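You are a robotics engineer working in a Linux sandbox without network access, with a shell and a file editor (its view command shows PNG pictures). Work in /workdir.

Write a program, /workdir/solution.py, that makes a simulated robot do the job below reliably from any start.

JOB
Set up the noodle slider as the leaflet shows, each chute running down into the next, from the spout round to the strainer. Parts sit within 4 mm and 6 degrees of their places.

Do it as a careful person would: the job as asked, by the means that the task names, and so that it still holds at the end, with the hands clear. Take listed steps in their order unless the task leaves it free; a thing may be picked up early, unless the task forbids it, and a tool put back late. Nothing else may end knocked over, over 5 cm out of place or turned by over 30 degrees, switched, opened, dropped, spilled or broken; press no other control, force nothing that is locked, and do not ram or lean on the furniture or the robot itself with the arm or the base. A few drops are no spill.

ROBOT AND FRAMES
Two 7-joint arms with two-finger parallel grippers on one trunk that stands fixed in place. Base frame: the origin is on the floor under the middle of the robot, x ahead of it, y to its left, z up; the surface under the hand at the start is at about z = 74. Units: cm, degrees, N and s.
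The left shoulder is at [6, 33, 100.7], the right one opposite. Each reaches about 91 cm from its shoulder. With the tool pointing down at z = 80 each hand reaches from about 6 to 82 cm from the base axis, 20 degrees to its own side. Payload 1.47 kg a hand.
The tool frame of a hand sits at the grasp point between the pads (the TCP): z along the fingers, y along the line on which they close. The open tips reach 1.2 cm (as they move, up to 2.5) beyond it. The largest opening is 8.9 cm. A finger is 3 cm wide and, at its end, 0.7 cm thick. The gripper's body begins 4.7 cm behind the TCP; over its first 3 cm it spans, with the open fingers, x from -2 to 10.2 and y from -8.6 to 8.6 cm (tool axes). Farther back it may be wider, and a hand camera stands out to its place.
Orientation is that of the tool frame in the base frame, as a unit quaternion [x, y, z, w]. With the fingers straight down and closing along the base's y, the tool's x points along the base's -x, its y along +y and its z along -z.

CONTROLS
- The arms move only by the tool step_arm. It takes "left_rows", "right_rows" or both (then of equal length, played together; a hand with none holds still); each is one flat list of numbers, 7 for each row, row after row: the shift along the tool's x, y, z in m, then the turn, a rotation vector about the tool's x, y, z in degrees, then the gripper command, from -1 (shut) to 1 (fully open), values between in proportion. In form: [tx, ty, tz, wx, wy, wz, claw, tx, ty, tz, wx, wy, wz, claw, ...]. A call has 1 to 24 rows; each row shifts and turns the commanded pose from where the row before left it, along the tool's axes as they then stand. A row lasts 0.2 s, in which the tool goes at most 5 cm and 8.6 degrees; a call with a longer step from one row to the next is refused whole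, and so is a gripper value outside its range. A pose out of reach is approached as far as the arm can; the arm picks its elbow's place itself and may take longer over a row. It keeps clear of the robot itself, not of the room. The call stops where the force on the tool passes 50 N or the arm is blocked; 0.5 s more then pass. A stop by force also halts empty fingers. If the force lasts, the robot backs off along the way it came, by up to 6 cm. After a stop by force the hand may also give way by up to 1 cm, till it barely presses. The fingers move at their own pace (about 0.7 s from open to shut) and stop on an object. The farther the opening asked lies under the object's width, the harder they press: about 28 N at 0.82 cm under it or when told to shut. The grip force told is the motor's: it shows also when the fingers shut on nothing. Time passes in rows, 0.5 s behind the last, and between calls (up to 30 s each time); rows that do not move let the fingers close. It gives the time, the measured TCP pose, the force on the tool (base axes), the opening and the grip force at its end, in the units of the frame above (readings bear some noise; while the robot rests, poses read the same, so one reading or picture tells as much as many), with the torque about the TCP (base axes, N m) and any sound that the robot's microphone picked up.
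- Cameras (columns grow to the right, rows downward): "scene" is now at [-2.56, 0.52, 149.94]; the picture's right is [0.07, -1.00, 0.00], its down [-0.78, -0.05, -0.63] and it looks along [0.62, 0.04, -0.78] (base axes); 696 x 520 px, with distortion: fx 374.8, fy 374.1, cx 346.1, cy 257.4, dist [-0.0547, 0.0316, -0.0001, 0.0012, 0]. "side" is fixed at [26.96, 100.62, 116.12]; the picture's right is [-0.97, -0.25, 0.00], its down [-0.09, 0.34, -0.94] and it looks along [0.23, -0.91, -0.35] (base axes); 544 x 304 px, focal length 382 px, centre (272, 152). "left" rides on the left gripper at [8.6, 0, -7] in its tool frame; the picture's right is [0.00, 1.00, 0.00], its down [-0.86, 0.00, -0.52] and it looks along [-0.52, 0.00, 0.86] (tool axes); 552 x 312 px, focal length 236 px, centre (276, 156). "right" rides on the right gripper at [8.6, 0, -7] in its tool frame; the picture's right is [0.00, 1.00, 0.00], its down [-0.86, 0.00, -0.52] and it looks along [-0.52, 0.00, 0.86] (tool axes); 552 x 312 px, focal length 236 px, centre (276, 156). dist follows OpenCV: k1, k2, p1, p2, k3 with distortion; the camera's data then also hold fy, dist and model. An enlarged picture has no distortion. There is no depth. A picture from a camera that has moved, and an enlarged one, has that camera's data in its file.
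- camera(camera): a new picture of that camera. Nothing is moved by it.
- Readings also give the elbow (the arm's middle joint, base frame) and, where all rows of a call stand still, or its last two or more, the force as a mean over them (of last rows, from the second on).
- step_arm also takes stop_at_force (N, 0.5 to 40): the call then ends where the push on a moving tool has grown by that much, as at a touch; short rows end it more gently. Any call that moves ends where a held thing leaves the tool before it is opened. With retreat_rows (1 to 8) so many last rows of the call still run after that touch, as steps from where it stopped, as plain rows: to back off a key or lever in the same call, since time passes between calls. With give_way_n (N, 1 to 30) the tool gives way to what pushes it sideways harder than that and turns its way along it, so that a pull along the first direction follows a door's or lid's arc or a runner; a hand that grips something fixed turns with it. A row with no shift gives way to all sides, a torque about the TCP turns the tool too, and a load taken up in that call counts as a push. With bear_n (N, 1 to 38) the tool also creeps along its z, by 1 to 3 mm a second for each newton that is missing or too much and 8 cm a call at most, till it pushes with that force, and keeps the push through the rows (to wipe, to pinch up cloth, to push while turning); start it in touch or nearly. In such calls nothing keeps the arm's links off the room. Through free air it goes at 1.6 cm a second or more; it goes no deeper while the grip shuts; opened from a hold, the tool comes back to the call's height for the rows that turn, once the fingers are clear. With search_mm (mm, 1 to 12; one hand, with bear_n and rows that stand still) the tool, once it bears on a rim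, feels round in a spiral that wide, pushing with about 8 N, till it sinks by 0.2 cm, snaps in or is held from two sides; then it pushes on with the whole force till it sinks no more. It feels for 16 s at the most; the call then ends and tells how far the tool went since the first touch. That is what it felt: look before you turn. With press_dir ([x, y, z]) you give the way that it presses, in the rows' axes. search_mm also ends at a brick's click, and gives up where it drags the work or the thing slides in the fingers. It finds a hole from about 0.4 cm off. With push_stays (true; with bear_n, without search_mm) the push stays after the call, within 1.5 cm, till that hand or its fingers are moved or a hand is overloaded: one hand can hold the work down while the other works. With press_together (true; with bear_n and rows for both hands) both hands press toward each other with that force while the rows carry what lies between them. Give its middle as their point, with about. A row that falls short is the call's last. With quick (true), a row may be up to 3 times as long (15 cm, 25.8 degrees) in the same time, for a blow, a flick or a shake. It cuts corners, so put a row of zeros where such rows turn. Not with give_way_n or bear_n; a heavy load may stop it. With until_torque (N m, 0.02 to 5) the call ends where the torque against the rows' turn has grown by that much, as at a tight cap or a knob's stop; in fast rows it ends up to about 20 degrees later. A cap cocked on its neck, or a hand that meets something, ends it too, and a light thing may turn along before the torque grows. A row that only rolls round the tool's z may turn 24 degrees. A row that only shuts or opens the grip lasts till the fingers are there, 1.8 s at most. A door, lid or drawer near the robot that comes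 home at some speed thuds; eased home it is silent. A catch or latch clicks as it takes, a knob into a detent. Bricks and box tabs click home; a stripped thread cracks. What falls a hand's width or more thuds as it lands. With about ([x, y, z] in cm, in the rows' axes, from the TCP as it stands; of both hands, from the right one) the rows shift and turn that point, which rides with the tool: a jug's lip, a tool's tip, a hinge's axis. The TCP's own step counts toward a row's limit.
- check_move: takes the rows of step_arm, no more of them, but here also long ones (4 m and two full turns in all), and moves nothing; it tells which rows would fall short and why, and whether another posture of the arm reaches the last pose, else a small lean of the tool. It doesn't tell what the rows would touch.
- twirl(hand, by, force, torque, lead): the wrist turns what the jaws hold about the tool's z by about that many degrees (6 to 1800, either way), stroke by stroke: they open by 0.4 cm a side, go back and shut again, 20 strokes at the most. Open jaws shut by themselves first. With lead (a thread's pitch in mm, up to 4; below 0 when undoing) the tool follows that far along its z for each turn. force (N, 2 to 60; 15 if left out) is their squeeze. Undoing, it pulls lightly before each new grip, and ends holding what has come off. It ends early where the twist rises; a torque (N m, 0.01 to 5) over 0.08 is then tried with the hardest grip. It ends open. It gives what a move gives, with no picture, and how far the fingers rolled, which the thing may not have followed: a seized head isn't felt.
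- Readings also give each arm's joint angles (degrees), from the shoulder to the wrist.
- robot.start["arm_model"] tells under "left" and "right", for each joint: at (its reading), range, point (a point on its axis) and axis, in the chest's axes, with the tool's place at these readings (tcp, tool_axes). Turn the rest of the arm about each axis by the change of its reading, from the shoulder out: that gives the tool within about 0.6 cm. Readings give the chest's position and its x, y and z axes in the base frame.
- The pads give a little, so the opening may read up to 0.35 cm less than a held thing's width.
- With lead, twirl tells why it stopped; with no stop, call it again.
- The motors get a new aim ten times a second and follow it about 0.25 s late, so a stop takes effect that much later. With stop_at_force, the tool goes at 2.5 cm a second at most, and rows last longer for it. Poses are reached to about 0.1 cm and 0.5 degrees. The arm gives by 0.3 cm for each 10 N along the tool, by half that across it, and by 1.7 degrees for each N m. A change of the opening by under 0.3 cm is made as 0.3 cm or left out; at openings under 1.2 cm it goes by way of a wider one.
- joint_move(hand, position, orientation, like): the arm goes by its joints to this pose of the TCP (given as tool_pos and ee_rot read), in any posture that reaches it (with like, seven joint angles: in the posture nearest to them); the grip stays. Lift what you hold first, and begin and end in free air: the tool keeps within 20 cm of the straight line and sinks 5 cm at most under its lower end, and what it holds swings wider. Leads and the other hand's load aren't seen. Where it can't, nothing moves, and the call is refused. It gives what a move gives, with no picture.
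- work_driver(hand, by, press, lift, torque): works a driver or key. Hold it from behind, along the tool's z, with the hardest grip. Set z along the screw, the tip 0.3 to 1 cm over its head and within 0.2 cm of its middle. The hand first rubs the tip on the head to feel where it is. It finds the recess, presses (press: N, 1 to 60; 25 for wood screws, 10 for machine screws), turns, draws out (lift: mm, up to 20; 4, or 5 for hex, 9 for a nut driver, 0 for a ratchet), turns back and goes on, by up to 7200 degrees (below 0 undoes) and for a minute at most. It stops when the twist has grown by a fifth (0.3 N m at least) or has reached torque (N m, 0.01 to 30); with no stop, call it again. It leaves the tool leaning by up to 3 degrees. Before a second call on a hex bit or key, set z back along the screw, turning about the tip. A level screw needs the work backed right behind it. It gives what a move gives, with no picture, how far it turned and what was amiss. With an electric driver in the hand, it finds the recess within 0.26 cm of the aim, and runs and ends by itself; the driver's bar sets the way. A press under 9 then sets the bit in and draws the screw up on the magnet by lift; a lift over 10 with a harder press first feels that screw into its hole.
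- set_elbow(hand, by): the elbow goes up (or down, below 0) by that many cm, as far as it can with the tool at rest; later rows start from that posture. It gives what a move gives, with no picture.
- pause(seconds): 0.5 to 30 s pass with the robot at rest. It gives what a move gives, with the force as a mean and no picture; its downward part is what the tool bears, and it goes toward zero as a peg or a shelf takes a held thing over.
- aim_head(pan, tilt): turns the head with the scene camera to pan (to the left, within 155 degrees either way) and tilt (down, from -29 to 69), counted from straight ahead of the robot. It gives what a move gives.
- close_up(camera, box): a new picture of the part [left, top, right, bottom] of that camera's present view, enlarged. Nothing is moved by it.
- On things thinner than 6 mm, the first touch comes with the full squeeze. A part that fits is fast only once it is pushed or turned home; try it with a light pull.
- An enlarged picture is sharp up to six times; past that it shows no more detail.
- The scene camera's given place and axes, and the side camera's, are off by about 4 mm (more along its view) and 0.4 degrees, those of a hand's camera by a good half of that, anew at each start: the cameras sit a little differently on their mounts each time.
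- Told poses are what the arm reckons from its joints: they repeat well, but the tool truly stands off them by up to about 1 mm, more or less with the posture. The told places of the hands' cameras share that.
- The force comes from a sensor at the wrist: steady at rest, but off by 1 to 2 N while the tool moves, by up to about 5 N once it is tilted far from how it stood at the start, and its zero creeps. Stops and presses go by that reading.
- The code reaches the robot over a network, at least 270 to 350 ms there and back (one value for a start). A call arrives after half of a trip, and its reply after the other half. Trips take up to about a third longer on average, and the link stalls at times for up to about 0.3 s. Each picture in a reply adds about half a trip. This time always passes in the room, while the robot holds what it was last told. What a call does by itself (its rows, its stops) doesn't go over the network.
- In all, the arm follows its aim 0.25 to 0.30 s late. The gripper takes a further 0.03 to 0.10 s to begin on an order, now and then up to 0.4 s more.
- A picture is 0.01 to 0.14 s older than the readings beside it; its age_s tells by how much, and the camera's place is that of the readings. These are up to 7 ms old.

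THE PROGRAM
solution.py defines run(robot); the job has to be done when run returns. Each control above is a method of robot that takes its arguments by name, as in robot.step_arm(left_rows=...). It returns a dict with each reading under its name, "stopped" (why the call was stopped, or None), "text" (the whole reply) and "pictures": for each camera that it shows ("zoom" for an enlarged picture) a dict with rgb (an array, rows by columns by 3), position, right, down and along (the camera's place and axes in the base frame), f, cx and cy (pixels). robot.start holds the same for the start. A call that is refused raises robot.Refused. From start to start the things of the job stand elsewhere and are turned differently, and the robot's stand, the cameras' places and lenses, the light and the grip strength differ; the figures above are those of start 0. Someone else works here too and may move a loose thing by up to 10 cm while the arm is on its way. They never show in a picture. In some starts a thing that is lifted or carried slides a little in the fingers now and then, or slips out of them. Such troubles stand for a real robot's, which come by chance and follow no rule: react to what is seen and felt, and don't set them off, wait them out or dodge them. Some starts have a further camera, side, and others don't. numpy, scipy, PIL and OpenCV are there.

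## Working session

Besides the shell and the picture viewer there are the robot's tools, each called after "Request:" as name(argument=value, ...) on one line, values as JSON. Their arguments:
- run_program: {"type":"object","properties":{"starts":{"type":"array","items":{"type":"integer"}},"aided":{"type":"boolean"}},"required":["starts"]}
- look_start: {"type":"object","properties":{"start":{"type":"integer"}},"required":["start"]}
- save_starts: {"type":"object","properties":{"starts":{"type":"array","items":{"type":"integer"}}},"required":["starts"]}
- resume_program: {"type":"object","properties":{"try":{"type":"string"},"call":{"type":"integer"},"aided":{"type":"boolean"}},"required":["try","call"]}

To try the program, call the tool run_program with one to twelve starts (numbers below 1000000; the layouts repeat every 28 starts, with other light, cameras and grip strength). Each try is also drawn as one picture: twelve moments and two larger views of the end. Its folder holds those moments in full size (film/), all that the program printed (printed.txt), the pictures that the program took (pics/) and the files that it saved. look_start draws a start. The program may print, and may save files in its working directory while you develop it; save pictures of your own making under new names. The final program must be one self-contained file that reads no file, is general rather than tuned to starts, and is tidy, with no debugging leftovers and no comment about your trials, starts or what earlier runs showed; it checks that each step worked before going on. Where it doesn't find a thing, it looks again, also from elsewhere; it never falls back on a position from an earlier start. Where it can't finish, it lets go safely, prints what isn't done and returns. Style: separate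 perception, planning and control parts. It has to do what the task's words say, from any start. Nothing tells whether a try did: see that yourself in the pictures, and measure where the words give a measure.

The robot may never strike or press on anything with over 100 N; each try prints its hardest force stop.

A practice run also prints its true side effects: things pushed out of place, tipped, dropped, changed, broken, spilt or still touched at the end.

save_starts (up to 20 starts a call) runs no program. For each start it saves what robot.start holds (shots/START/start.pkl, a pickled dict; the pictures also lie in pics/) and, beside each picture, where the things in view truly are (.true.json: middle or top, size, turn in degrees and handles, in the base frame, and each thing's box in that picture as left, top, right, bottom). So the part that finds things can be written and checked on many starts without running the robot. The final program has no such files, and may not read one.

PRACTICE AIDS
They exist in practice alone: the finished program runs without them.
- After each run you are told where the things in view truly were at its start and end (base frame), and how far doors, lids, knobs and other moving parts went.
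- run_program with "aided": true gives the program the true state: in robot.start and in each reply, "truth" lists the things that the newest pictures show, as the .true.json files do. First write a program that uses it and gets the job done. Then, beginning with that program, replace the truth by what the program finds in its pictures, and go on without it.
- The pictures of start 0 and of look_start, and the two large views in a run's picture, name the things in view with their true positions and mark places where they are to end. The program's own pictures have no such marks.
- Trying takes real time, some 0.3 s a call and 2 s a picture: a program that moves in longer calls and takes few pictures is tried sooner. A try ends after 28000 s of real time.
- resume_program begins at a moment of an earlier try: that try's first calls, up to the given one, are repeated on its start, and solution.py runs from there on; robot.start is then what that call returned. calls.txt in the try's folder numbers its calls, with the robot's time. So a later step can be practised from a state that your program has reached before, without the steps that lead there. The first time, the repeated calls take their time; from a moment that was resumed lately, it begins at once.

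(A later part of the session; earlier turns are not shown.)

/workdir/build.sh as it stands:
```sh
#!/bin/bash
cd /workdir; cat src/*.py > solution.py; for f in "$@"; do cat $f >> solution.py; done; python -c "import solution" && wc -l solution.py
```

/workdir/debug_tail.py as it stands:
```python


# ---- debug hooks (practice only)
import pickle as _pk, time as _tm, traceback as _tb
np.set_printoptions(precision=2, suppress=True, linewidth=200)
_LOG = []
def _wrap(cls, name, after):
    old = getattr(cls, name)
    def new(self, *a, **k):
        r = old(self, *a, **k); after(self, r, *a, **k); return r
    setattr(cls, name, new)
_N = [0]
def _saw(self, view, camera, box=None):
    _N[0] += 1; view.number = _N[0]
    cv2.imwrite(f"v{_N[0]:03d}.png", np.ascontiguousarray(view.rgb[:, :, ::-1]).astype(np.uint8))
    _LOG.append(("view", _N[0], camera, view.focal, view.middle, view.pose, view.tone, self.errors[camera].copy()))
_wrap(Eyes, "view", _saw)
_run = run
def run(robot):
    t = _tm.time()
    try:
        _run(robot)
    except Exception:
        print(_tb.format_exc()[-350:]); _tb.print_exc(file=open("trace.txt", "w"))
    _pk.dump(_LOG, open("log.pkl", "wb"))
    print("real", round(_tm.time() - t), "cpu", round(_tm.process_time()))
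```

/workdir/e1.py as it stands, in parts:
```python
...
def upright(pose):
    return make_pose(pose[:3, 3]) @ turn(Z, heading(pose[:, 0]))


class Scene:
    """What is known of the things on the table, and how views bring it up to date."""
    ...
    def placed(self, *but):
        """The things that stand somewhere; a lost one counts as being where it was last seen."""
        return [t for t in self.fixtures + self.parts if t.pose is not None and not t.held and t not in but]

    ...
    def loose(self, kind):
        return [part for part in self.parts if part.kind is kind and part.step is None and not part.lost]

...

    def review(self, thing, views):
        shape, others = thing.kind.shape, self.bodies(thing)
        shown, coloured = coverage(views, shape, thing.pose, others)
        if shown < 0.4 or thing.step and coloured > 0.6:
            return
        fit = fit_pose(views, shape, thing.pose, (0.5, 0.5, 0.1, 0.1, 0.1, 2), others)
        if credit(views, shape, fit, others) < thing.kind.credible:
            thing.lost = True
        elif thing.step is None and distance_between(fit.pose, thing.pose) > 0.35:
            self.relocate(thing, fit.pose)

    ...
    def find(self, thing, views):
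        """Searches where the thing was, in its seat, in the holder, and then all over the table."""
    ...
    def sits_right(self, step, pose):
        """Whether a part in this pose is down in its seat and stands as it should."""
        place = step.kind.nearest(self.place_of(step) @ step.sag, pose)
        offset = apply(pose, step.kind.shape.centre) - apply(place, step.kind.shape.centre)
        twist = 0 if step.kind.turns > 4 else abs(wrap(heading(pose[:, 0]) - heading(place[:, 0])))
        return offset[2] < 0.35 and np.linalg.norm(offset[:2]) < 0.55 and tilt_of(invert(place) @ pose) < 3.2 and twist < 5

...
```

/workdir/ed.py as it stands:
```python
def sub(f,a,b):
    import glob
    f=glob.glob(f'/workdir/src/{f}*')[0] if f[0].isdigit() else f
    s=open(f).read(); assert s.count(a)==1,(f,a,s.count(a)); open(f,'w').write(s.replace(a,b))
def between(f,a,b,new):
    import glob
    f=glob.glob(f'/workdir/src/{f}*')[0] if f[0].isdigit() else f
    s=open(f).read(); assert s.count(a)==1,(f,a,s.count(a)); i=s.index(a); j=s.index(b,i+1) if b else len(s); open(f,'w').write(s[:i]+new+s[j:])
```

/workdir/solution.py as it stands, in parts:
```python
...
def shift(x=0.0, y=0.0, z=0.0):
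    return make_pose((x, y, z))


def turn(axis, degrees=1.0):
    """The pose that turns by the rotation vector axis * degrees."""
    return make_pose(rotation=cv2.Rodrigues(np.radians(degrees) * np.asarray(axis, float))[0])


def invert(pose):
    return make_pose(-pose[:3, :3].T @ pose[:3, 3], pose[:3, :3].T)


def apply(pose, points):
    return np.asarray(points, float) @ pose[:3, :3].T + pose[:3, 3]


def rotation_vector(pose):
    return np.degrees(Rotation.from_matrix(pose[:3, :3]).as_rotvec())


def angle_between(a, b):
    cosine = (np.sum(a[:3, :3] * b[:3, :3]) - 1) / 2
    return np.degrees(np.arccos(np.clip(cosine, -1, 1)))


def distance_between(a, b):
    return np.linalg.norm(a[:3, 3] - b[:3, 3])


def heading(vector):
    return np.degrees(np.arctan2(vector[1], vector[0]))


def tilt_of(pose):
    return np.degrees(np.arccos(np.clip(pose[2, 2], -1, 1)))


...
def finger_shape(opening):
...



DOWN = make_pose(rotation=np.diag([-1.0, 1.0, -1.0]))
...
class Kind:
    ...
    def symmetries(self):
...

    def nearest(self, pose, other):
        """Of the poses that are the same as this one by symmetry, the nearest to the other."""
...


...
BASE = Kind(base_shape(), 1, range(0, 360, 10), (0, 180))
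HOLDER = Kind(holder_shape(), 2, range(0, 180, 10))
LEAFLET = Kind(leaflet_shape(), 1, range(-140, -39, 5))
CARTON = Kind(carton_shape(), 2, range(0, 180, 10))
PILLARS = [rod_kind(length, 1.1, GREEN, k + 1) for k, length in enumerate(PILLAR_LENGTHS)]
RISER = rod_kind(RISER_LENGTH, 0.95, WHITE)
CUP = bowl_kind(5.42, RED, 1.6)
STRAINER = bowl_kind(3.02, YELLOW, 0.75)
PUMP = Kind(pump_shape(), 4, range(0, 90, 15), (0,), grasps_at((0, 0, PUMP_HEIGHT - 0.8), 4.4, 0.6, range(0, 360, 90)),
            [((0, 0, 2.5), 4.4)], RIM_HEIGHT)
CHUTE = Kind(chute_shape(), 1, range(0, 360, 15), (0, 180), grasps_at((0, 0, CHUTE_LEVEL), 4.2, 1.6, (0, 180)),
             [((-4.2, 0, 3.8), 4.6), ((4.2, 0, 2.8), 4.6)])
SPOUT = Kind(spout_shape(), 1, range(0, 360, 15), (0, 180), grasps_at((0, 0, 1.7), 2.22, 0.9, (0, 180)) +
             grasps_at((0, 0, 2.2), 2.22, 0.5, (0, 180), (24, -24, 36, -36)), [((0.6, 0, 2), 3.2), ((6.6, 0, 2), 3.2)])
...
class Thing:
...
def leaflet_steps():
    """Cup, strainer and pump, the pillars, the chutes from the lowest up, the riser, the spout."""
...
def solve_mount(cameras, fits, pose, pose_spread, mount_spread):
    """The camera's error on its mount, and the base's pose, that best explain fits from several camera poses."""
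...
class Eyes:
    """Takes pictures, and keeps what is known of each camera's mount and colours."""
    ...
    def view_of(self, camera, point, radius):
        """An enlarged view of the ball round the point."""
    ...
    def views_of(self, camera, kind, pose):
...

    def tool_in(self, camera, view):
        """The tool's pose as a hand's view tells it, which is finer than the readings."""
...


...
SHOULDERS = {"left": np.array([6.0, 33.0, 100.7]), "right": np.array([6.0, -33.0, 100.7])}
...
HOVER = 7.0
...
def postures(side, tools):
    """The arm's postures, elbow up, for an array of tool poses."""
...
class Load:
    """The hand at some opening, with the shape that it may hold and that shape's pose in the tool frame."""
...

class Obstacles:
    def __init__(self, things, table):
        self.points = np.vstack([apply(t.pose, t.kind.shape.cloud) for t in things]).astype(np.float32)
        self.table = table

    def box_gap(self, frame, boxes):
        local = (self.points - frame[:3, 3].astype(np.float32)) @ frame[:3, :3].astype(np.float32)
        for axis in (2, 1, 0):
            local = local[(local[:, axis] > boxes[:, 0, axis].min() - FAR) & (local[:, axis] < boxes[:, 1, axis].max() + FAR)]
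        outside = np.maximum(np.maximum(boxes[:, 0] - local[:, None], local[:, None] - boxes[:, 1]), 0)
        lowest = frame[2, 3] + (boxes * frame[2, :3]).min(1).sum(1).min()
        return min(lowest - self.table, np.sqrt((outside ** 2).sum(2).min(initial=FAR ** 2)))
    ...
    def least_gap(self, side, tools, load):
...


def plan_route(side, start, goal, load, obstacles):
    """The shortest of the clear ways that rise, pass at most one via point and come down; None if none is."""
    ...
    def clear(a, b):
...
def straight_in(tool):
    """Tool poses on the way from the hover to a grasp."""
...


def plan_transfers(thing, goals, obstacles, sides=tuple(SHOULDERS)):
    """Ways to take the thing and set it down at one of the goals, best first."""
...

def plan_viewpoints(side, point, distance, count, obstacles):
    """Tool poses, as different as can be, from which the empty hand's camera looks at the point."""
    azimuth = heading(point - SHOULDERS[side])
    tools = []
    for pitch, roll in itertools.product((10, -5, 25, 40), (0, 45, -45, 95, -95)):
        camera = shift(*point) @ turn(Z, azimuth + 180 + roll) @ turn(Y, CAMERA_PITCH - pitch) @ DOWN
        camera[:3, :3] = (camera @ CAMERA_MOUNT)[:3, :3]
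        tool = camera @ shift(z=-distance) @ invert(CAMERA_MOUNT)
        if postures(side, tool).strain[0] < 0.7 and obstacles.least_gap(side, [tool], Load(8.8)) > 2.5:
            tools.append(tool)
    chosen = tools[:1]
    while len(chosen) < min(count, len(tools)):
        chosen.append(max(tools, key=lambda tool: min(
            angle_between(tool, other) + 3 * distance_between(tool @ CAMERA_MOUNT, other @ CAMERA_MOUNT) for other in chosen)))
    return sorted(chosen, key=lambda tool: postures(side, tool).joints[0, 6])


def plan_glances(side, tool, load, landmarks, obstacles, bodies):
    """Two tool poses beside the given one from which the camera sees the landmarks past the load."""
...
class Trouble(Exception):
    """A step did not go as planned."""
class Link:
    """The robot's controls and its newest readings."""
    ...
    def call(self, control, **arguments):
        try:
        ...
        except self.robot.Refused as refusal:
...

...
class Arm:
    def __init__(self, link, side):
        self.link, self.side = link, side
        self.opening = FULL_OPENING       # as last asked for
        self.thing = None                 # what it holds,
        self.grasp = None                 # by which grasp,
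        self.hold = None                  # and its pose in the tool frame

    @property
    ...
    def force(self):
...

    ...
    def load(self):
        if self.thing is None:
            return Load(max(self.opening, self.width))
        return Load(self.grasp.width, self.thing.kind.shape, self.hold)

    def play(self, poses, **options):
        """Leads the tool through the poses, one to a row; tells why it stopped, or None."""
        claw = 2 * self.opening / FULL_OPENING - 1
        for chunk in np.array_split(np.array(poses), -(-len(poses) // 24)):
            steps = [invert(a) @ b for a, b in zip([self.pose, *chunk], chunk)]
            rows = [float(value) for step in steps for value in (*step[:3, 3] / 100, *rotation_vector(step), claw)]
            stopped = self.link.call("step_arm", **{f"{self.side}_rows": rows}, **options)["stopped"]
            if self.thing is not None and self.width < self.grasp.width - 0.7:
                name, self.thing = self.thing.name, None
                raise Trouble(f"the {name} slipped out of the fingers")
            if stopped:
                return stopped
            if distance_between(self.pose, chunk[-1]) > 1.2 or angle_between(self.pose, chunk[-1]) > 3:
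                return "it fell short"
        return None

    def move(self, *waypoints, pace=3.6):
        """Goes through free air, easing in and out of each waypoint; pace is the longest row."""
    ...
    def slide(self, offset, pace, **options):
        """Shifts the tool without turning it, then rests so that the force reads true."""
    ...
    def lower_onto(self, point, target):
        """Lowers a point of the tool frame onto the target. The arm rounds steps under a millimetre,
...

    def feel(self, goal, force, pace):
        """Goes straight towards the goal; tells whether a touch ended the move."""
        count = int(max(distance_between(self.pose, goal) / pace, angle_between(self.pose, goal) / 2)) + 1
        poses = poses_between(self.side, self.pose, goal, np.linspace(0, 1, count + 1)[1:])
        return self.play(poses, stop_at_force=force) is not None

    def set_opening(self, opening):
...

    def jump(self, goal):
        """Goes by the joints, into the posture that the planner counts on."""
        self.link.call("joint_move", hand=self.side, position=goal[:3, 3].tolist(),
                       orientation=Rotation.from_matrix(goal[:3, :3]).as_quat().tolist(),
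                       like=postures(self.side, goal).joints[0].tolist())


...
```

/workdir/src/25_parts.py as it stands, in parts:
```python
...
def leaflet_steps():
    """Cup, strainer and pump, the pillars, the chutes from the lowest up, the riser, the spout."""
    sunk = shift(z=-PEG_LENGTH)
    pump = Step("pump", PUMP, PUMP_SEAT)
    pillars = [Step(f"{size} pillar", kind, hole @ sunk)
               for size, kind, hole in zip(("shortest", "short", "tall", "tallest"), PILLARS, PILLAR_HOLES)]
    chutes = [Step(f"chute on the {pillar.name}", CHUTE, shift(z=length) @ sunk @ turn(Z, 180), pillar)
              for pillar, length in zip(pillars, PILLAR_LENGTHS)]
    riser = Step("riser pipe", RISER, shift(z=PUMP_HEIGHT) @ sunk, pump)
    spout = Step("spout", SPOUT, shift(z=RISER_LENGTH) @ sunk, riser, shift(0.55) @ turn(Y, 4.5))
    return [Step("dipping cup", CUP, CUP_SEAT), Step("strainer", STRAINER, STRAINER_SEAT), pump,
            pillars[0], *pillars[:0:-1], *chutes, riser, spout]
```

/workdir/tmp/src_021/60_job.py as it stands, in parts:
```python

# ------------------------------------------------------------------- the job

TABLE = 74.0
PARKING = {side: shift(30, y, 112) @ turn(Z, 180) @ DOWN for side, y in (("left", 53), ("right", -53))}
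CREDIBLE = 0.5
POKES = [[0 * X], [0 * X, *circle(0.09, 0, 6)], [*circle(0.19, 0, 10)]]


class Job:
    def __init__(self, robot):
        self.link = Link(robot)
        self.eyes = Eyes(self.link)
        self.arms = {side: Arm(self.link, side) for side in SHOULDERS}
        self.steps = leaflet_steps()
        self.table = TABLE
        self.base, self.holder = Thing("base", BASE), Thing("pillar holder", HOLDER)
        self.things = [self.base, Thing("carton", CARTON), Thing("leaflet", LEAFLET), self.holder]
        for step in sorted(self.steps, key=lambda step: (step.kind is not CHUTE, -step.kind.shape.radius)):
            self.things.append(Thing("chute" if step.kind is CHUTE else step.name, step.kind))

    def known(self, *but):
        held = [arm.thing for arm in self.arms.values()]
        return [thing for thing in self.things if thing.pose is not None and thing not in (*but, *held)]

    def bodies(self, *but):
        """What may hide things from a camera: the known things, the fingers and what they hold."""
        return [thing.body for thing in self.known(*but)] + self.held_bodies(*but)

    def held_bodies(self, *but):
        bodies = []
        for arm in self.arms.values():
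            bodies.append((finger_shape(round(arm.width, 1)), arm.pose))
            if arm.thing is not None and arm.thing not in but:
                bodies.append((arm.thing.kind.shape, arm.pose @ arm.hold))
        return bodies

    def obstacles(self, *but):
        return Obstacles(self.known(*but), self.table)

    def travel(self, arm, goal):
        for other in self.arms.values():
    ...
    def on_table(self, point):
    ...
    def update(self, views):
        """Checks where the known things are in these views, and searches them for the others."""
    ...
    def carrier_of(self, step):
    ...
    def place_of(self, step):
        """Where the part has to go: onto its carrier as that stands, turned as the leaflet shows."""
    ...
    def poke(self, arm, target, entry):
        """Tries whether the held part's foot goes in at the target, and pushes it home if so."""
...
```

```bash
cd /workdir && cat > e2.py <<'E'
from ed import *
sub('25','shift(0.55) @ turn(Y, 4.5))','shift(0.7, 0, 0.08) @ turn(Y, 5))')
sub('40','''class Obstacles:
    def __init__(self, things, table):
        self.points = np.vstack([apply(t.pose, t.kind.shape.cloud) for t in things]).astype(np.float32)
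''','''class Obstacles:
    def __init__(self, things, table):
        self.points = np.vstack([np.empty((0, 3))] + [apply(t.pose, t.kind.shape.cloud) for t in things]).astype(np.float32)
''')
sub('40','''def plan_viewpoints(''','''def can_carry(transfer, obstacles):
    thing, grasp = transfer.thing, transfer.grasp
    ends = [shift(z=thing.kind.entry + 2.5) @ pose @ grasp.pose for pose in (thing.pose, transfer.goal)]
    return plan_route(transfer.side, *ends, Load(grasp.width, thing.kind.shape, invert(grasp.pose)), obstacles) is not None


def free_spots(scene, thing, near):
    """Points on the table with room for the thing in any heading, the nearest first."""
    points = Obstacles(scene.placed(thing), scene.table).points[:, :2]
    reach = np.linalg.norm((thing.kind.shape.corners - thing.kind.shape.centre)[:, :2], axis=1).max()
    spots = [np.array([x, y, scene.table]) for x in range(28, 70, 4) for y in range(-48, 49, 4)]
    spots = [spot for spot in spots if scene.on_table(spot, reach + 2) and
             np.linalg.norm(points - spot[:2], axis=1).min() > reach + 2.5]
    return sorted(spots, key=lambda spot: np.linalg.norm(spot - near))


def plan_stopovers(scene, thing, goals):
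    """Places on the table where the thing can be set down and taken anew for one of the goals, best first."""
    obstacles, found, spots = Obstacles(scene.placed(thing), scene.table), [], []
    for spot in free_spots(scene, thing, thing.centre):
        if len(found) < 4 and len(spots) < 10 and all(np.linalg.norm(spot - other) > 9 for other in spots):
            spots.append(spot)
            for yaw in range(0, 360, 45):
                pose = shift(*spot) @ turn(Z, yaw) @ shift(*thing.kind.shape.centre * (-1, -1, 0))
                first = plan_transfers(thing, [pose], obstacles)
                second = first and plan_transfers(replace(thing, pose=pose), goals, obstacles)
                if second:
                    found.append((first[0].cost + second[0].cost, pose))
    return [pose for _, pose in sorted(found, key=lambda item: item[0])]


def goals_of(scene, step):
    return [scene.base.pose @ step.place @ symmetry for symmetry in step.kind.symmetries()]


def rank_parts(scene, step):
    """The loose parts that suit the step; first the one that leaves the best choice for the like steps to come."""
    parts = scene.loose(step.kind)
    if len(parts) < 2:
        return parts
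    steps, costs = [s for s in scene.undone() if s.kind is step.kind], {}
    for (k, later), part in itertools.product(enumerate(steps), parts):
        mounted = [Thing(s.name, s.kind, scene.base.pose @ s.place) for s in steps[:k]]
        obstacles = Obstacles(scene.placed(*(parts if k else [part])) + mounted, scene.table)
        costs[part, k] = min([t.cost for t in plan_transfers(part, goals_of(scene, later), obstacles)], default=20 if k else 50)
    orders = sorted(itertools.permutations(parts), key=lambda order: sum(costs[part, k] for k, part in enumerate(order)))
    return list(dict.fromkeys(order[0] for order in orders))


def plan_viewpoints(''')

# control
sub('50','''        self.thing = None                 # what it holds,
        self.grasp = None                 # by which grasp,
        self.hold = None                  # and its pose in the tool frame
''','''        self.transfer = None              # under way
        self.hold = None                  # the held thing's pose in the tool frame

    @property
    def thing(self):
        return self.transfer and self.transfer.thing
''')
sub('50','''        return Load(self.grasp.width, self.thing.kind.shape, self.hold)
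''','''        return Load(self.transfer.grasp.width, self.thing.kind.shape, self.hold)

    @property
    def bodies(self):
        held = [] if self.thing is None else [(self.thing.kind.shape, self.pose @ self.hold)]
        return [(finger_shape(round(self.width, 1)), self.pose), *held]

    def grip(self, transfer):
        self.set_opening(0)
        if abs(self.width - transfer.grasp.width) > 0.5:
            raise Trouble(f"the fingers didn't shut on the {transfer.thing.name}")
        self.transfer, self.hold = transfer, invert(self.pose) @ transfer.thing.pose
        self.thing.held = True

    def part_with(self):
        """Notes that the thing is no longer held, and gives it."""
        thing, self.transfer = self.thing, None
        thing.pose, thing.held = self.pose @ self.hold, False
        return thing
''')
sub('50','''            if self.thing is not None and self.width < self.grasp.width - 0.7:
                name, self.thing = self.thing.name, None
                raise Trouble(f"the {name} slipped out of the fingers")
''','''            if self.thing is not None and self.width < self.transfer.grasp.width - 0.7:
                thing = self.part_with()
                thing.lost = True
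                raise Trouble(f"the {thing.name} slipped out of the fingers")
''')
sub('50','''    def feel(self''','''    def poke(self, target, entry):
        """Lowers the held part's foot onto the target in short steps, minding the force. It pushes the
        part home if it goes in, and else comes back up; tells which."""
        foot = self.hold[:3, 3]
        self.lower_onto(foot, target + (entry + 0.3) * Z)
        unloaded = self.force[2]
        for sunk in np.arange(0.25, entry + 1.3, 0.25):
            self.slide(-0.25 * Z, pace=0.15)
            height, push = apply(self.pose, foot)[2] - target[2], self.force[2] - unloaded
            if push > (3 if height > entry - 0.4 else 10):
                break
        home = height < 0.35
        self.slide((max(0.035 * push, 0.12) if home else sunk + 0.3) * Z, pace=0.4)
        return home

    def feel(self''')
sub('50','''    def jump(self''','''    def raise_elbow(self):
        """Brings the elbow back up to where the planner counts on it, if it has drifted off."""
        elbow = self.link.readings[f"{self.side}_elbow"]
        highest = postures(self.side, self.pose).links[0, 0]
        if np.linalg.norm(highest - elbow) > 7:
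            self.link.call("set_elbow", hand=self.side, by=float(max(highest[2] - elbow[2], 0) + 1))

    def jump(self''')

open('src/60_job.py','w').write('''

# ------------------------------------------------------------------- the job

PARKING = {side: shift(30, y, 112) @ turn(Z, 180) @ DOWN for side, y in (("left", 53), ("right", -53))}
HEAD_PANS, HEAD_TILT = (3.0, 18.0, -14.0), 52.0
ATTEMPTS = 7


def poke_rounds(play):
    """Offsets at which to try a part on its seat: the aim itself, then a sunflower pattern round it."""
    count = 28 if play < 0.12 else 14
    offsets = [0.55 * play * np.sqrt(k) * turn(Z, 137.5 * k)[:3, 0] for k in range(count)]
    return [offsets[:1]] + [offsets[k:k + 7] for k in range(0, count, 7)]


class Job:
    def __init__(self, robot):
        self.link = Link(robot)
        self.arms = {side: Arm(self.link, side) for side in SHOULDERS}
        self.eyes = Eyes(self.link, self.arms)
        self.scene = Scene(leaflet_steps())
        self.setbacks = Counter()         # by step
        self.tried = []                   # the transfers that were begun

    # Getting about

    def obstacles(self, *but):
        return Obstacles(self.scene.placed(*but), self.scene.table)

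    def travel(self, arm, goal):
        route = plan_route(arm.side, arm.pose, goal, arm.load, self.obstacles())
        if route is None:
            raise Trouble(f"the {arm.side} hand has no clear way")
        arm.move(*route)
        arm.raise_elbow()

    def park(self, arm):
        if distance_between(arm.pose, PARKING[arm.side]) > 2:
            arm.raise_elbow()
            self.travel(arm, PARKING[arm.side])

    def back_off(self, arm):
        """Frees the hand from what it was at when a step was broken off."""
        if arm.thing is not None:
            arm.slide((arm.thing.kind.entry + 2.5) * Z, pace=0.8)
        elif distance_between(arm.pose, PARKING[arm.side]) > 2:
            if arm.opening < arm.width + 0.2:
                arm.set_opening(arm.width + 1.0)
            if self.obstacles().least_gap(arm.side, [arm.pose], arm.load) < 2:
                arm.slide(-4 * arm.pose[:3, 2], pace=1.2)

    # Looking

    def scene_views(self):
        middle = np.array([50, 0, TABLE + 3]) if self.scene.base.pose is None else self.scene.base.centre
        return [self.eyes.view("scene")] + [self.eyes.view_of("scene", middle + (3, y, 0), 25) for y in (-32, 5, 38)]

    def survey(self, thorough=False):
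        """Looks over the table with the hands out of the way; for what is lost, it looks from elsewhere too."""
        def wanting():
            return any(thing.lost for thing in (self.scene.base, *self.scene.parts))

        for arm in self.arms.values():
            self.park(arm)
        for pan in HEAD_PANS:
            self.link.call("aim_head", pan=pan, tilt=HEAD_TILT)
            self.scene.update(self.scene_views())
            if not wanting():
                return
        if self.scene.base.lost:
            raise Trouble("the base is nowhere to be seen")
        for arm in self.arms.values():
            for point in self.lookouts(arm) if thorough and arm.thing is None else ():
                for tool in plan_viewpoints(arm.side, point, 36, 2, self.obstacles()):
                    if wanting():
                        self.travel(arm, tool)
                        self.scene.look_for_parts([self.eyes.view(arm.side)])
            self.park(arm)

    def lookouts(self, arm):
        """Points of the table for this hand to look at, first those near where a lost part was last seen."""
        sign, last = np.sign(SHOULDERS[arm.side][1]), [p.centre for p in self.scene.parts if p.lost and p.pose is not None]
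        points = [np.array([x, sign * y, self.scene.table]) for x, y in ((62, 38), (62, 10), (40, 35), (42, 5))]
        return sorted(points, key=lambda point: min((np.linalg.norm(point - centre) for centre in last), default=0))

    def calibrate(self):
        """Finds the errors of the cameras' mounts, and the table's height, from views of the base."""
        base, poses = self.scene.base, []
        others = self.scene.bodies(base)
        for side, arm in self.arms.items():
            cameras, fits = [], []
            for tool in plan_viewpoints(side, base.centre, 31, 4, self.obstacles()):
                self.travel(arm, tool)
                view = self.eyes.view(side)
                fit = fit_pose([view], BASE.shape, base.pose, (0.7, 0.7, 0.5, 0.6, 0.6, 1), others)
                if fit.quality > 0.6:
                    cameras.append(view.pose)
                    fits.append(fit)
            if len(fits) < 2:
                raise Trouble("the base doesn't show well")
            error, pose = solve_mount(cameras, fits, upright(base.pose), (1, 1, 0.15, 0.03, 0.03, 2), (0.3, 0.3))
            self.eyes.errors[side] = self.eyes.errors[side] @ error
            poses.append(pose)
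            self.park(arm)
        self.scene.rebase(upright(np.mean(poses, axis=0)))
        self.eyes.view("scene")
        view = self.eyes.view_of("scene", base.centre, 15)
        fit = fit_pose([view], BASE.shape, base.pose, (0.8, 0.8, 0.8, 0.6, 0.6, 1), others)
        if fit.quality > 0.6:
            error, _ = solve_mount([view.pose], [fit], base.pose, np.full(6, 0.01), (0.5, 0.45))
            self.eyes.errors["scene"] = self.eyes.errors["scene"] @ error

    def measure(self, arm, thing, spread, lookalikes=False):
        if not self.scene.measure(thing, self.eyes.views_of(arm.side, thing.kind, thing.pose), spread, lookalikes):
            raise Trouble(f"the {thing.name} isn't where it should be")

    def measure_hold(self, arm):
        """Sees how the held part sits in the fingers; tells whether it showed."""
        views = self.eyes.views_of(arm.side, arm.thing.kind, arm.pose @ arm.hold)
        hold = self.scene.measure_hold(arm.thing.kind, views, self.eyes.tool_in(arm.side, views[0]), arm.hold)
        if hold is not None:
            arm.hold = hold
        return hold is not None

    def measure_seat(self, arm, step):
        """Looks past the held part at its seat, from both sides, with the hand turned as it will set it in."""
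        carrier, place = self.scene.carrier_of(step), step.kind.nearest(self.scene.place_of(step), arm.transfer.goal)
        seat = apply(place, (0, 0, step.kind.entry / 2))
        corners = apply(carrier.pose, carrier.kind.shape.corners)
        landmarks = corners[np.linalg.norm(corners - seat, axis=1) < 3.8]
        above = shift(z=step.kind.entry + 2.5) @ place @ invert(arm.hold)
        nearby = [thing.body for thing in self.scene.placed() if np.linalg.norm(thing.centre - seat) < 22]
        glances = plan_glances(arm.side, above, arm.load, landmarks, self.obstacles(), nearby)
        views = []
        for tool in sorted(glances, key=lambda tool: distance_between(tool, arm.pose)):
            self.travel(arm, tool)
            views.append(self.eyes.view_of(arm.side, seat, 4.5))
        if not self.scene.measure_seat(step, views, seat):
            raise Trouble(f"the seat for the {step.name} isn't where it should be")

    # Moving parts

    def best_transfer(self, thing, goals, arm=None):
        """Once a hand is over the thing, grasps that it comes to by a small move are preferred."""
        def cost(transfer):
            again = sum(t.thing is thing and t.side == transfer.side and t.grasp is transfer.grasp for t in self.tried)
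            return transfer.cost + again + (angle_between(thing.pose @ transfer.grasp.pose, arm.pose) / 60 if arm else 0)

        obstacles = self.obstacles(thing)
        transfers = plan_transfers(thing, goals, obstacles, [arm.side] if arm else SHOULDERS)
        return next((t for t in sorted(transfers, key=cost)[:8] if can_carry(t, obstacles)), None)

    def approach(self, transfer, goals):
        """Brings the hand over the part, looks at it from there, and gives the transfer that suits it."""
        arm, thing = self.arms[transfer.side], transfer.thing
        for look in range(5):
            hover = thing.pose @ transfer.grasp.pose @ shift(z=-HOVER)
            arm.opening = transfer.grasp.opening
            if look and distance_between(hover, arm.pose) < 2 and angle_between(hover, arm.pose) < 12:
                arm.move(hover)
                return transfer
            self.travel(arm, hover)
            self.measure(arm, thing, (0.35, 0.35, 0.12, 0.3, 0.3, 10), lookalikes=look == 0)
            transfer = self.best_transfer(thing, goals, arm)
            if transfer is None:
                raise Trouble(f"the {arm.side} hand has no grasp for the {thing.name}")
        raise Trouble(f"the {thing.name} doesn't stay in its place")

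    def take(self, transfer, goals):
        self.tried.append(transfer)
        transfer = self.approach(transfer, goals)
        arm, thing = self.arms[transfer.side], transfer.thing
        if arm.feel(thing.pose @ transfer.grasp.pose, force=6, pace=0.5):
            raise Trouble(f"the fingers met something over the {thing.name}")
        self.measure(arm, thing, (0.2, 0.2, 0.1, 0.3, 0.3, 2))
        if distance_between(arm.pose, thing.pose @ transfer.grasp.pose) > 0.08:
            arm.move(thing.pose @ transfer.grasp.pose)
        arm.grip(transfer)
        arm.move(shift(z=thing.kind.entry + 2.5) @ arm.pose, pace=0.8)
        return arm

    def set_in(self, arm, goal):
        """Brings the held part to the goal, from straight above; where it doesn't go in, it feels round."""
        kind, name = arm.thing.kind, arm.thing.name
        self.measure_hold(arm)
        self.travel(arm, shift(z=kind.entry + 2.0) @ goal @ invert(arm.hold))
        for offsets in poke_rounds(kind.play):
            if not self.measure_hold(arm):
                raise Trouble(f"the {name} doesn't show well in the fingers")
            tool = goal @ invert(arm.hold)
            if self.obstacles().least_gap(arm.side, [tool], Load(arm.width)) < 0.01:
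                raise Trouble(f"the fingers have no room to set the {name} in")
            arm.move(shift(z=kind.entry + 0.8) @ tool, pace=0.8)
            if any(arm.poke(goal[:3, 3] + offset, kind.entry) for offset in offsets):
                self.measure_hold(arm)
                if (arm.pose @ arm.hold)[2, 3] < goal[2, 3] + 0.5:
                    return
                arm.slide((kind.entry + 0.5) * Z, pace=0.4)
        raise Trouble(f"the {name} doesn't go in")

    def let_go(self, arm):
        width, thing = arm.width, arm.part_with()
        obstacles = self.obstacles(thing)
        for extra in (1.6, 1.0, 0.6, 0.4):
            if obstacles.least_gap(arm.side, straight_in(arm.pose), Load(width + extra)) > 0.3:
                break
        arm.set_opening(width + extra)
        arm.move(arm.pose @ shift(z=-2.5), arm.pose @ shift(z=-HOVER), pace=1.2)
        return thing

    def put_back(self, arm):
        self.set_in(arm, arm.thing.pose)
        self.let_go(arm)

    def fetch(self, step):
        """Takes up a part for the step and gives the arm that holds it. Where no grasp serves both to take
        it and to set it in, it first sets the part down another way round."""
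        parts, goals = rank_parts(self.scene, step), goals_of(self.scene, step)
        if not parts:
            raise Trouble("the part is nowhere to be seen")
        for part in parts:
            if transfer := self.best_transfer(part, goals):
                return self.take(transfer, goals)
        for part in parts:
            for stopover in plan_stopovers(self.scene, part, goals):
                if transfer := self.best_transfer(part, [stopover]):
                    arm = self.take(transfer, [stopover])
                    self.set_in(arm, stopover)
                    self.let_go(arm)
                    return None
        raise Trouble("no grasp takes the part to its place")

    def mount(self, step):
        arm = next((arm for arm in self.arms.values() if arm.thing), None)
        if arm and (self.setbacks[step] % 2 == 0 or arm.thing.kind is not step.kind):
            return self.put_back(arm)
        arm = arm or self.fetch(step)
        if arm is None:
            return
        self.measure_seat(arm, step)
        self.set_in(arm, step.kind.nearest(self.scene.place_of(step), arm.transfer.goal))
        part = self.let_go(arm)
        part.pose = part.pose @ step.sag
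        self.measure(arm, part, (0.25, 0.25, 0.3, 1.5, 1.5, 3))
        if not self.scene.sits_right(step, part.pose):
            raise Trouble(f"the {part.name} doesn't sit right")
        part.pose, part.step = part.kind.nearest(part.pose, self.scene.base.pose @ step.place), step

    # From start to end

    def prepare(self):
        for arm in self.arms.values():
            arm.slide(max(107 - arm.pose[2, 3], 0) * Z, pace=3)
            arm.jump(PARKING[arm.side])
        self.survey()
        self.calibrate()

    def assemble(self):
        """Takes the steps in their order, looking over the table before each and after the last."""
        step = self.scene.steps[0]
        for _ in range(ATTEMPTS * len(self.scene.steps)):
            try:
                self.survey(thorough=True)
                if not self.scene.undone():
                    return
                step = self.scene.undone()[0]
                self.mount(step)
            except Trouble as trouble:
                print(f"At the {step.name}: {trouble}.")
                self.setbacks[step] += 1
                if self.setbacks[step] == ATTEMPTS:
                    return
                for arm in self.arms.values():
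                    with suppress(Trouble):
                        self.back_off(arm)

    def finish(self):
        for arm in self.arms.values():
            with suppress(Trouble):
                if arm.thing:
                    self.put_back(arm)
                self.park(arm)
        undone = ", ".join(step.name for step in self.scene.undone())
        print(f"Not done: {undone}." if undone else "The noodle slider is set up.")


def run(robot):
    job = Job(robot)
    try:
        job.prepare()
        job.assemble()
    except Trouble as trouble:
        print(f"Giving up: {trouble}.")
    job.finish()
''')
sub('38','''    def review(self''','''    def look_for_parts(self, views):
        for part in self.parts:
            if part.lost:
                self.find(part, views)

    def rebase(self, pose):
        """Takes the base's pose as the hands' cameras found it; all else is to be found anew from there."""
        error, self.table = pose @ invert(self.base.pose), pose[2, 3]
        for thing in self.placed():
            thing.pose, thing.lost = error @ thing.pose, thing is not self.base

    def review(self''')
E
python e2.py && cat > dbg_a.py <<'E'
_SHAPES = {"base": BASE, "holder": HOLDER, "leaflet": LEAFLET, "carton": CARTON, "riser": RISER, "cup": CUP, "strainer": STRAINER, "pump": PUMP, "chute": CHUTE, "spout": SPOUT, **{f"p{k}": p for k, p in enumerate(PILLARS)}}
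def _name(shape):
    for n, k in _SHAPES.items():
        if k.shape is shape: return n
    return round(float(np.abs(shape.corners[:, 1]).min() * 2), 1)
_fit_pose = fit_pose
_last = [None]
def fit_pose(views, shape, guess, spread, others=(), axes=None):
    fit = _fit_pose(views, shape, guess, spread, others, axes)
    fit.record = dict(views=[v.number for v in views], shape=_name(shape), guess=guess, spread=spread, others=[(_name(s), p) for s, p in others],
                      screens=[[(_name(s), p) for s, p in v.screens] for v in views], axes=axes, pose=fit.pose, quality=fit.quality, support=fit.support, firmness=fit.firmness, stage=_stage[-1])
    _LOG.append(("fit", fit.record)); _last[0] = fit
    return fit
_credit = credit
def credit(views, shape, fit, others):
    c = _credit(views, shape, fit, others); _last[0] = fit; fit.record["credit"] = c
    return c
_stage = [""]
_out = open("detail.txt", "w")
def _say(*a):
    print(*a, file=_out, flush=True)
def _staged(cls, name):
    old = getattr(cls, name)
    def new(self, *a, **k):
        _stage.append(name)
        try: return old(self, *a, **k)
        finally: _stage.pop()
    setattr(cls, name, new)
_init = Trouble.__init__
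def _trouble(self, text):
    _say("   !! call", _calls[0], text); _init(self, text)
Trouble.__init__ = _trouble
def _delta(a, b): return "d%s r%s" % (b[:3, 3] - a[:3, 3], rotation_vector(b @ invert(a)).round(1))
def _fitline(tag):
    f = _last[0]; r = f.record
    _say("  ", tag, "v", r["views"], "q %.2f f %.2f s %.2f c %.2f" % (f.quality, f.firmness, f.support, r.get("credit", -1)), _delta(r["guess"], f.pose))
_calls = [0]
def _called(self, reply, control, **k):
    _calls[0] += 1
    if reply.get("stopped"): _say("   stop at call", _calls[0], reply["stopped"])
    if control == "set_elbow": _say("   elbow by %.1f" % k["by"], _posture(_job[0].arms[k["hand"]]))
    if "truth" in reply: _LOG.append(("truth", _calls[0], reply["truth"]))
    if _calls[0] % 100 == 0: _pk.dump(_LOG, open("log.pkl", "wb"))
_wrap(Link, "call", _called)
_job = [None]
_wrap(Job, "__init__", lambda self, r, robot: _job.__setitem__(0, self))
_old_update = Scene.update
def _show(t): return (t.name[:9], *np.round(t.centre, 1).tolist(), round(heading(t.pose[:, 0])), round(tilt_of(t.pose)))
def _update(self, views):
    before = {t: t.pose for t in self.fixtures + self.parts}
    _old_update(self, views)
    _say("   survey v", views[0].number, "lost", [t.name for t in before if t.lost], "changed", [_show(t) for t in before if t.pose is not before[t]])
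Scene.update = _update
_wrap(Scene, "review", lambda self, r, thing, views: thing.lost and _fitline("review lost " + thing.name))
_wrap(Scene, "look_for_parts", lambda self, r, views: _say("   lookout v", views[0].number, "lost", [t.name for t in self.parts if t.lost]))
def _cal(self, r):
    _say(*[(c, e[:3, 3], rotation_vector(e)) for c, e in self.eyes.errors.items()], self.scene.base.pose[:3, 3], heading(self.scene.base.pose[:, 0]))
_wrap(Job, "calibrate", _cal)
_old_mount = Job.mount
def _mount(self, step):
    _say("==", step.name, "call", _calls[0], "t", self.link.readings["clock"]); _old_mount(self, step)
Job.mount = _mount
_wrap(Scene, "measure", lambda self, r, *a, **k: _fitline("measure"))
_wrap(Scene, "measure_hold", lambda self, r, *a, **k: _fitline("hold"))
_wrap(Scene, "measure_seat", lambda self, r, *a, **k: _fitline("seat"))
_wrap(Job, "approach", lambda self, t, *a: _say("   plan", t.side, "cost %.1f lean %.0f" % (t.cost, 180 - tilt_of(t.grasp.pose)), _posture(self.arms[t.side])))
def _posture(arm):
    p = postures(arm.side, arm.pose)
    return "J %s model J7 %.0f elbow off %.0f" % (np.round(arm.link.readings[arm.side + "_joint angles"]).astype(int), p.joints[0, 6], np.linalg.norm(p.links[0, 0] - arm.link.readings[arm.side + "_elbow"]))
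_wrap(Job, "let_go", lambda self, r, arm: _say("   left at", _posture(arm)))
_wrap(Arm, "set_opening", lambda self, r, o: _say("   opening %.2f ->" % o, self.width, "F", self.link.readings[self.side + "_contact_force"], "call", _calls[0]))
_wrap(Arm, "feel", lambda self, r, goal, **k: r and _say("   feel", r, _delta(goal, self.pose), "F", self.link.readings[self.side + "_contact_force"], "M", self.link.readings[self.side + "_moment"]))
_trace = []
_wrap(Arm, "lower_onto", lambda self, r, point, goal: (_trace.clear(), _trace.append(apply(self.pose, point) - goal)))
_wrap(Arm, "slide", lambda self, r, *a, **k: _trace.append(round(float(self.force[2]), 1)))
_wrap(Arm, "poke", lambda self, r, target, entry: _say("   poke", r, apply(self.pose, self.hold[:3, 3]) - target, *_trace))
def _sits(self, r, step, pose):
    if _stage[-1] != "find":
        place = step.kind.nearest(self.place_of(step) @ step.sag, pose)
        _say("   SITS", r, apply(pose, step.kind.shape.centre) - apply(place, step.kind.shape.centre), rotation_vector(pose @ invert(place)).round(1))
_wrap(Scene, "sits_right", _sits)
for _n in ("review", "find", "measure", "measure_hold", "measure_seat"): _staged(Scene, _n)
_staged(Job, "calibrate")
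E
./build.sh debug_tail.py dbg_a.py; python -m pyflakes solution.py 2>/dev/null | head
```

```text
1817 solution.py
```

Request:
run_program(starts=[2,5], aided=true)

```text
start 2: the program ran to its end; ended at 1298 s after 793 calls; force stops 0; side effects: none; picture: runs/022_start2/film.png
truly, at the start (base frame, cm): shortest pillar middle [48.3, 39.4, 76.8], turned 115.0 degrees; noodle chute middle [32.8, 0.8, 76.4], turned -99.0 degrees; short pillar middle [59.5, 36.9, 79.7], turned -90.0 degrees; noodle chute middle [35.6, -34.9, 76.4], turned 60.0 degrees; tall pillar middle [59.5, 20.7, 82.0], turned -90.0 degrees; noodle chute middle [53.8, -27.4, 76.4], turned -92.0 degrees; tallest pillar middle [59.5, 31.5, 84.2], turned -90.0 degrees; noodle chute middle [64.9, -37.5, 76.4], turned 84.0 degrees; water pump middle [71.7, 32.4, 76.0], turned -8.0 degrees; noodle strainer middle [43.5, 25.4, 75.6], turned -66.0 degrees; dipping cup middle [76.8, 41.9, 76.8], turned -23.0 degrees; riser pipe middle [59.5, 42.3, 85.0], turned -90.0 degrees; water spout middle [32.6, 13.6, 76.1], turned 23.0 degrees; slider base middle [50.3, 0.0, 76.6], turned -90.0 degrees; pillar holder middle [59.5, 31.5, 75.0], turned -90.0 degrees; slider leaflet middle [78.8, 2.3, 87.3], turned -101.0 degrees
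truly, at the end (base frame, cm): shortest pillar middle [43.9, -5.5, 77.5], turned 90.0 degrees; noodle chute middle [52.4, -11.0, 85.9], turned 180.0 degrees; short pillar middle [52.4, -11.0, 79.7], turned 180.0 degrees; noodle chute middle [49.4, 3.0, 94.9], turned -1.0 degrees; tall pillar middle [57.9, -2.5, 82.0], turned -91.0 degrees; noodle chute middle [57.9, -2.5, 90.4], turned -92.0 degrees; tallest pillar middle [49.4, 3.0, 84.2], turned -90.0 degrees; noodle chute middle [43.9, -5.5, 81.4], turned 90.0 degrees; water pump middle [43.9, 10.6, 78.0], turned 1.0 degrees; noodle strainer middle [43.9, 3.1, 77.6], turned -51.0 degrees; dipping cup middle [55.9, 10.6, 78.8], turned -20.0 degrees; riser pipe middle [44.0, 10.2, 89.0], turned -89.0 degrees; water spout middle [44.0, 6.0, 99.8], turned -89.0 degrees
The noodle slider is set up.
real 1825 cpu 62

start 5: the program ran to its end; ended at 995 s after 563 calls; force stops 0; side effects: none; picture: runs/022_start5/film.png
truly, at the start (base frame, cm): shortest pillar middle [47.8, 30.5, 76.8], turned 24.0 degrees; noodle chute middle [36.7, -30.5, 76.4], turned 90.0 degrees; short pillar middle [64.6, 39.2, 79.7], turned -82.0 degrees; noodle chute middle [43.6, -26.7, 76.4], turned -93.0 degrees; tall pillar middle [66.8, 23.1, 82.0], turned -82.0 degrees; noodle chute middle [51.2, -26.1, 76.4], turned 89.0 degrees; tallest pillar middle [65.4, 33.8, 84.2], turned -82.0 degrees; noodle chute middle [62.2, -32.0, 76.4], turned -107.0 degrees; water pump middle [30.2, 8.5, 76.0], turned 35.0 degrees; noodle strainer middle [48.6, 22.4, 75.6], turned -14.0 degrees; dipping cup middle [48.5, 39.5, 76.8], turned -81.0 degrees; riser pipe middle [63.9, 44.5, 85.0], turned -82.0 degrees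; water spout middle [33.5, 36.6, 76.1], turned -172.0 degrees; slider base middle [50.3, 0.0, 76.6], turned -90.0 degrees; pillar holder middle [65.4, 33.8, 75.0], turned -82.0 degrees; slider leaflet middle [81.5, -3.1, 87.3], turned -92.0 degrees
truly, at the end (base frame, cm): shortest pillar middle [44.0, -5.4, 77.5], turned 0.0 degrees; noodle chute middle [36.7, -30.5, 76.4], turned 90.0 degrees; short pillar middle [52.5, -11.0, 79.7], turned 180.0 degrees; noodle chute middle [43.6, -26.7, 76.4], turned -93.0 degrees; tall pillar middle [58.0, -2.5, 82.0], turned -90.0 degrees; noodle chute middle [52.5, -11.0, 85.9], turned 180.0 degrees; tallest pillar middle [49.5, 3.0, 84.2], turned -91.0 degrees; noodle chute middle [44.0, -5.4, 81.4], turned 90.0 degrees; water pump middle [44.1, 10.7, 78.0], turned 0.0 degrees; noodle strainer middle [44.1, 3.1, 77.6], turned -31.0 degrees; dipping cup middle [56.1, 10.6, 78.8], turned -91.0 degrees; riser pipe middle [63.9, 44.5, 85.0], turned -82.0 degrees; water spout middle [33.5, 36.6, 76.1], turned -172.0 degrees
At the dipping cup: the dipping cup doesn't sit right.
At the chute on the tall pillar: no grasp takes the part to its place.
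At the chute on the tall pillar: no grasp takes the part to its place.
At the chute on the tall pillar: no grasp takes the part to its place.
At the chute on the tall pillar: no grasp takes the part to its place.
At the chute on the tall pillar: no grasp takes the part to its place.
At the chute on the tall pillar: no grasp takes the part to its place.
At the chute on the tall pillar: no grasp takes the part to its place.
Not done: chute on the tall pillar, chute on the tallest pillar, riser pipe, spout.
real 1337 cpu 125
```

```bash
cd /workdir && grep -E "^==|!!|SITS|poke|elbow by|stop|lost [a-z]|lookout" runs/022_start2/detail.txt | cut -c1-170 | head -120
```

```text
   elbow by 2.2 J [ 20  21  36  97 -22  69 -68] model J7 -77 elbow off 5
   elbow by 6.5 J [-13 -33 -18 120 -10  92 -28] model J7 -39 elbow off 7
   elbow by 2.3 J [ 21  22  36  95 -23  70 -68] model J7 -77 elbow off 5
   elbow by 6.6 J [-12 -34 -19 120 -10  92 -28] model J7 -40 elbow off 7
== dipping cup call 46 t 104.5
   poke False [-0.05 -0.04  1.38] [-0.07  0.   -0.01] -0.4 -0.3 1.7 5.4 -0.7
   poke True [0.12 0.02 0.08] [ 0.07  0.   -0.02] -0.6 -0.5 -0.5 0.5 4.8 7.8 13.6 4.6
   SITS True [ 0.   -0.06  0.04] [-0.3  0.   0.1]
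   elbow by 4.4 J [-14 -33 -18 120 -10  92 -29] model J7 -39 elbow off 6
== strainer call 105 t 206.2
   poke True [0.01 0.02 0.06] [-0.06  0.01 -0.03] -0.1 -0.3 -0.3 -0.2 3.6 9.9 2.5
   SITS True [-0.03  0.02  0.02] [-0.4 -0.9  0.9]
   elbow by 2.0 J [-17 -32 -16 120  -8  92 -30] model J7 -40 elbow off 6
== pump call 148 t 273.6
   poke True [-0.02 -0.04  0.02] [-0.03  0.01 -0.01] -1.0 -1.0 -1.1 -0.9 2.3 9.8 0.6
   SITS True [-0.04 -0.05 -0.1 ] [-0.1 -0.2  0.2]
   elbow by 2.6 J [-15 -33 -17 120  -9  91 -30] model J7 -40 elbow off 6
== shortest pillar call 185 t 337.5
   poke True [ 0.05 -0.01  0.11] [ 0.06 -0.02 -0.  ] -0.2 0.0 -0.1 -0.2 -0.2 -0.3 2.8 7.8 11.2 5.3
   SITS True [-0.01 -0.04  0.09] [-0.   0.1  0.2]
   elbow by 2.0 J [-16 -32 -16 120  -8  92 -30] model J7 -40 elbow off 6
== tallest pillar call 231 t 415.9
   poke True [ 0.04 -0.07  0.15] [-0.05 -0.05  0.04] -0.7 -0.8 -0.6 -0.2 -0.7 -0.3 2.4 5.9 10.3 4.3
   SITS True [ 0.01 -0.06  0.2 ] [ 0.1  0.1 -0.1]
   elbow by 1.9 J [-18 -33 -15 120  -8  91 -31] model J7 -40 elbow off 6
== tall pillar call 284 t 494.5
   poke True [ 0.06 -0.    0.08] [-0.04  0.09  0.03] -0.4 -0.2 0.0 -0.1 0.1 -1.1 1.7 4.6 8.6 11.2 5.8
   SITS True [-0.   -0.07  0.08] [ 0.2 -0.  -1.4]
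== short pillar call 337 t 575.9
   poke True [ 0.06 -0.02  0.07] [-0.03  0.02 -0.01] -0.3 -0.4 -0.3 -0.3 -0.3 -0.1 2.4 5.4 9.4 12.3 6.5
   SITS True [ 0.03 -0.01 -0.02] [-0.1  0.1 -0.1]
   elbow by 1.6 J [-15 -33 -16 120  -9  92 -29] model J7 -39 elbow off 6
== chute on the shortest pillar call 387 t 660.8
   poke False [0.07 0.03 1.89] [0.06 0.02 0.06] 0.4 0.4 4.6 0.2
   poke False [0.06 0.03 1.87] [-0.03  0.04  0.04] 0.4 0.6 3.4 0.3
   poke False [-0.04 -0.09  1.86] [-0.06 -0.07  0.01] 0.5 0.2 3.5 0.2
   poke False [0.03 0.03 1.86] [-0.02  0.    0.01] 0.2 0.6 3.9 0.5
   poke False [0.03 0.   1.86] [ 0.02 -0.03 -0.02] 0.6 0.4 3.5 0.4
   poke False [ 0.03 -0.03  1.87] [-0.03  0.08  0.03] 0.2 0.3 4.1 0.3
   poke False [ 0.06 -0.04  1.84] [ 0.02 -0.03 -0.01] 0.4 0.3 3.2 8.1 0.4
   poke False [-0.04 -0.03  1.89] [ 0.05 -0.02  0.  ] 0.4 0.8 3.4 0.2
   poke True [ 0.06 -0.03 -0.39] [0.01 0.02 0.01] 0.5 0.6 0.9 0.4 0.3 0.3 0.2 3.3 8.1 10.9 4.7
   SITS True [-0.04 -0.11  0.03] [-0.1 -0.2  0.2]
   elbow by 2.1 J [-14 -33 -18 120  -9  92 -29] model J7 -40 elbow off 7
== chute on the short pillar call 513 t 860.1
   poke True [-0.   -0.06 -0.11] [-0.   -0.02  0.01] 0.0 -0.1 0.0 -0.3 0.0 0.0 0.0 3.5 7.4 12.5 3.8
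   SITS True [-0.    0.03 -0.01] [-0.  -0.2 -0.1]
   elbow by 1.7 J [-16 -33 -16 120  -8  91 -31] model J7 -41 elbow off 6
== chute on the tall pillar call 560 t 939.4
   poke True [ 0.04 -0.01 -0.11] [-0.08  0.01  0.03] 0.0 -0.1 -0.3 -0.1 0.0 0.0 0.3 4.6 6.8 9.2 5.6
   SITS True [ 0.01  0.02 -0.02] [ 0.1 -0.3 -0. ]
== chute on the tallest pillar call 613 t 1021.0
   poke False [-0.01  0.06  1.87] [-0.03  0.01 -0.03] -0.6 2.3 5.1 -0.6
   poke False [-0.02  0.01  1.88] [-0.02  0.03 -0.05] -0.4 1.7 5.1 -0.2
   poke False [-0.    0.07  1.94] [ 0.01  0.01 -0.02] -0.5 1.0 4.7 -0.4
   poke True [ 0.15 -0.   -0.11] [ 0.01 -0.06 -0.01] -0.2 -0.2 -0.3 0.0 -0.3 -0.2 1.1 3.7 7.8 10.6 6.4
   SITS True [ 0.05  0.05 -0.08] [ 0.5 -1.5 -0.2]
   elbow by 2.1 J [-14 -33 -18 120  -9  92 -29] model J7 -40 elbow off 7
== riser pipe call 690 t 1140.2
   poke True [ 0.08 -0.04 -0.05] [ 0.02  0.02 -0.03] -0.7 -0.8 -0.8 -0.7 -0.8 -0.7 2.1 4.5 9.4 2.8
   SITS True [ 0.06 -0.    0.07] [0.2 0.1 2.8]
   elbow by 2.0 J [-14 -32 -17 119  -9  92 -29] model J7 -40 elbow off 6
== spout call 738 t 1209.1
   elbow by 2.4 J [ 11 -21  33 158  17  41  52] model J7 65 elbow off 6
   poke True [ 0.   -0.06 -0.04] [-0.06  0.04  0.06] -0.6 -0.6 -0.4 -0.5 -0.7 -0.5 -0.3 3.4 8.8 12.1 5.4
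   SITS True [-0.17  0.08 -0.03] [-1.1 -0.4 -2.4]
   elbow by 1.7 J [-20 -32 -14 120  -7  91 -31] model J7 -40 elbow off 5
```

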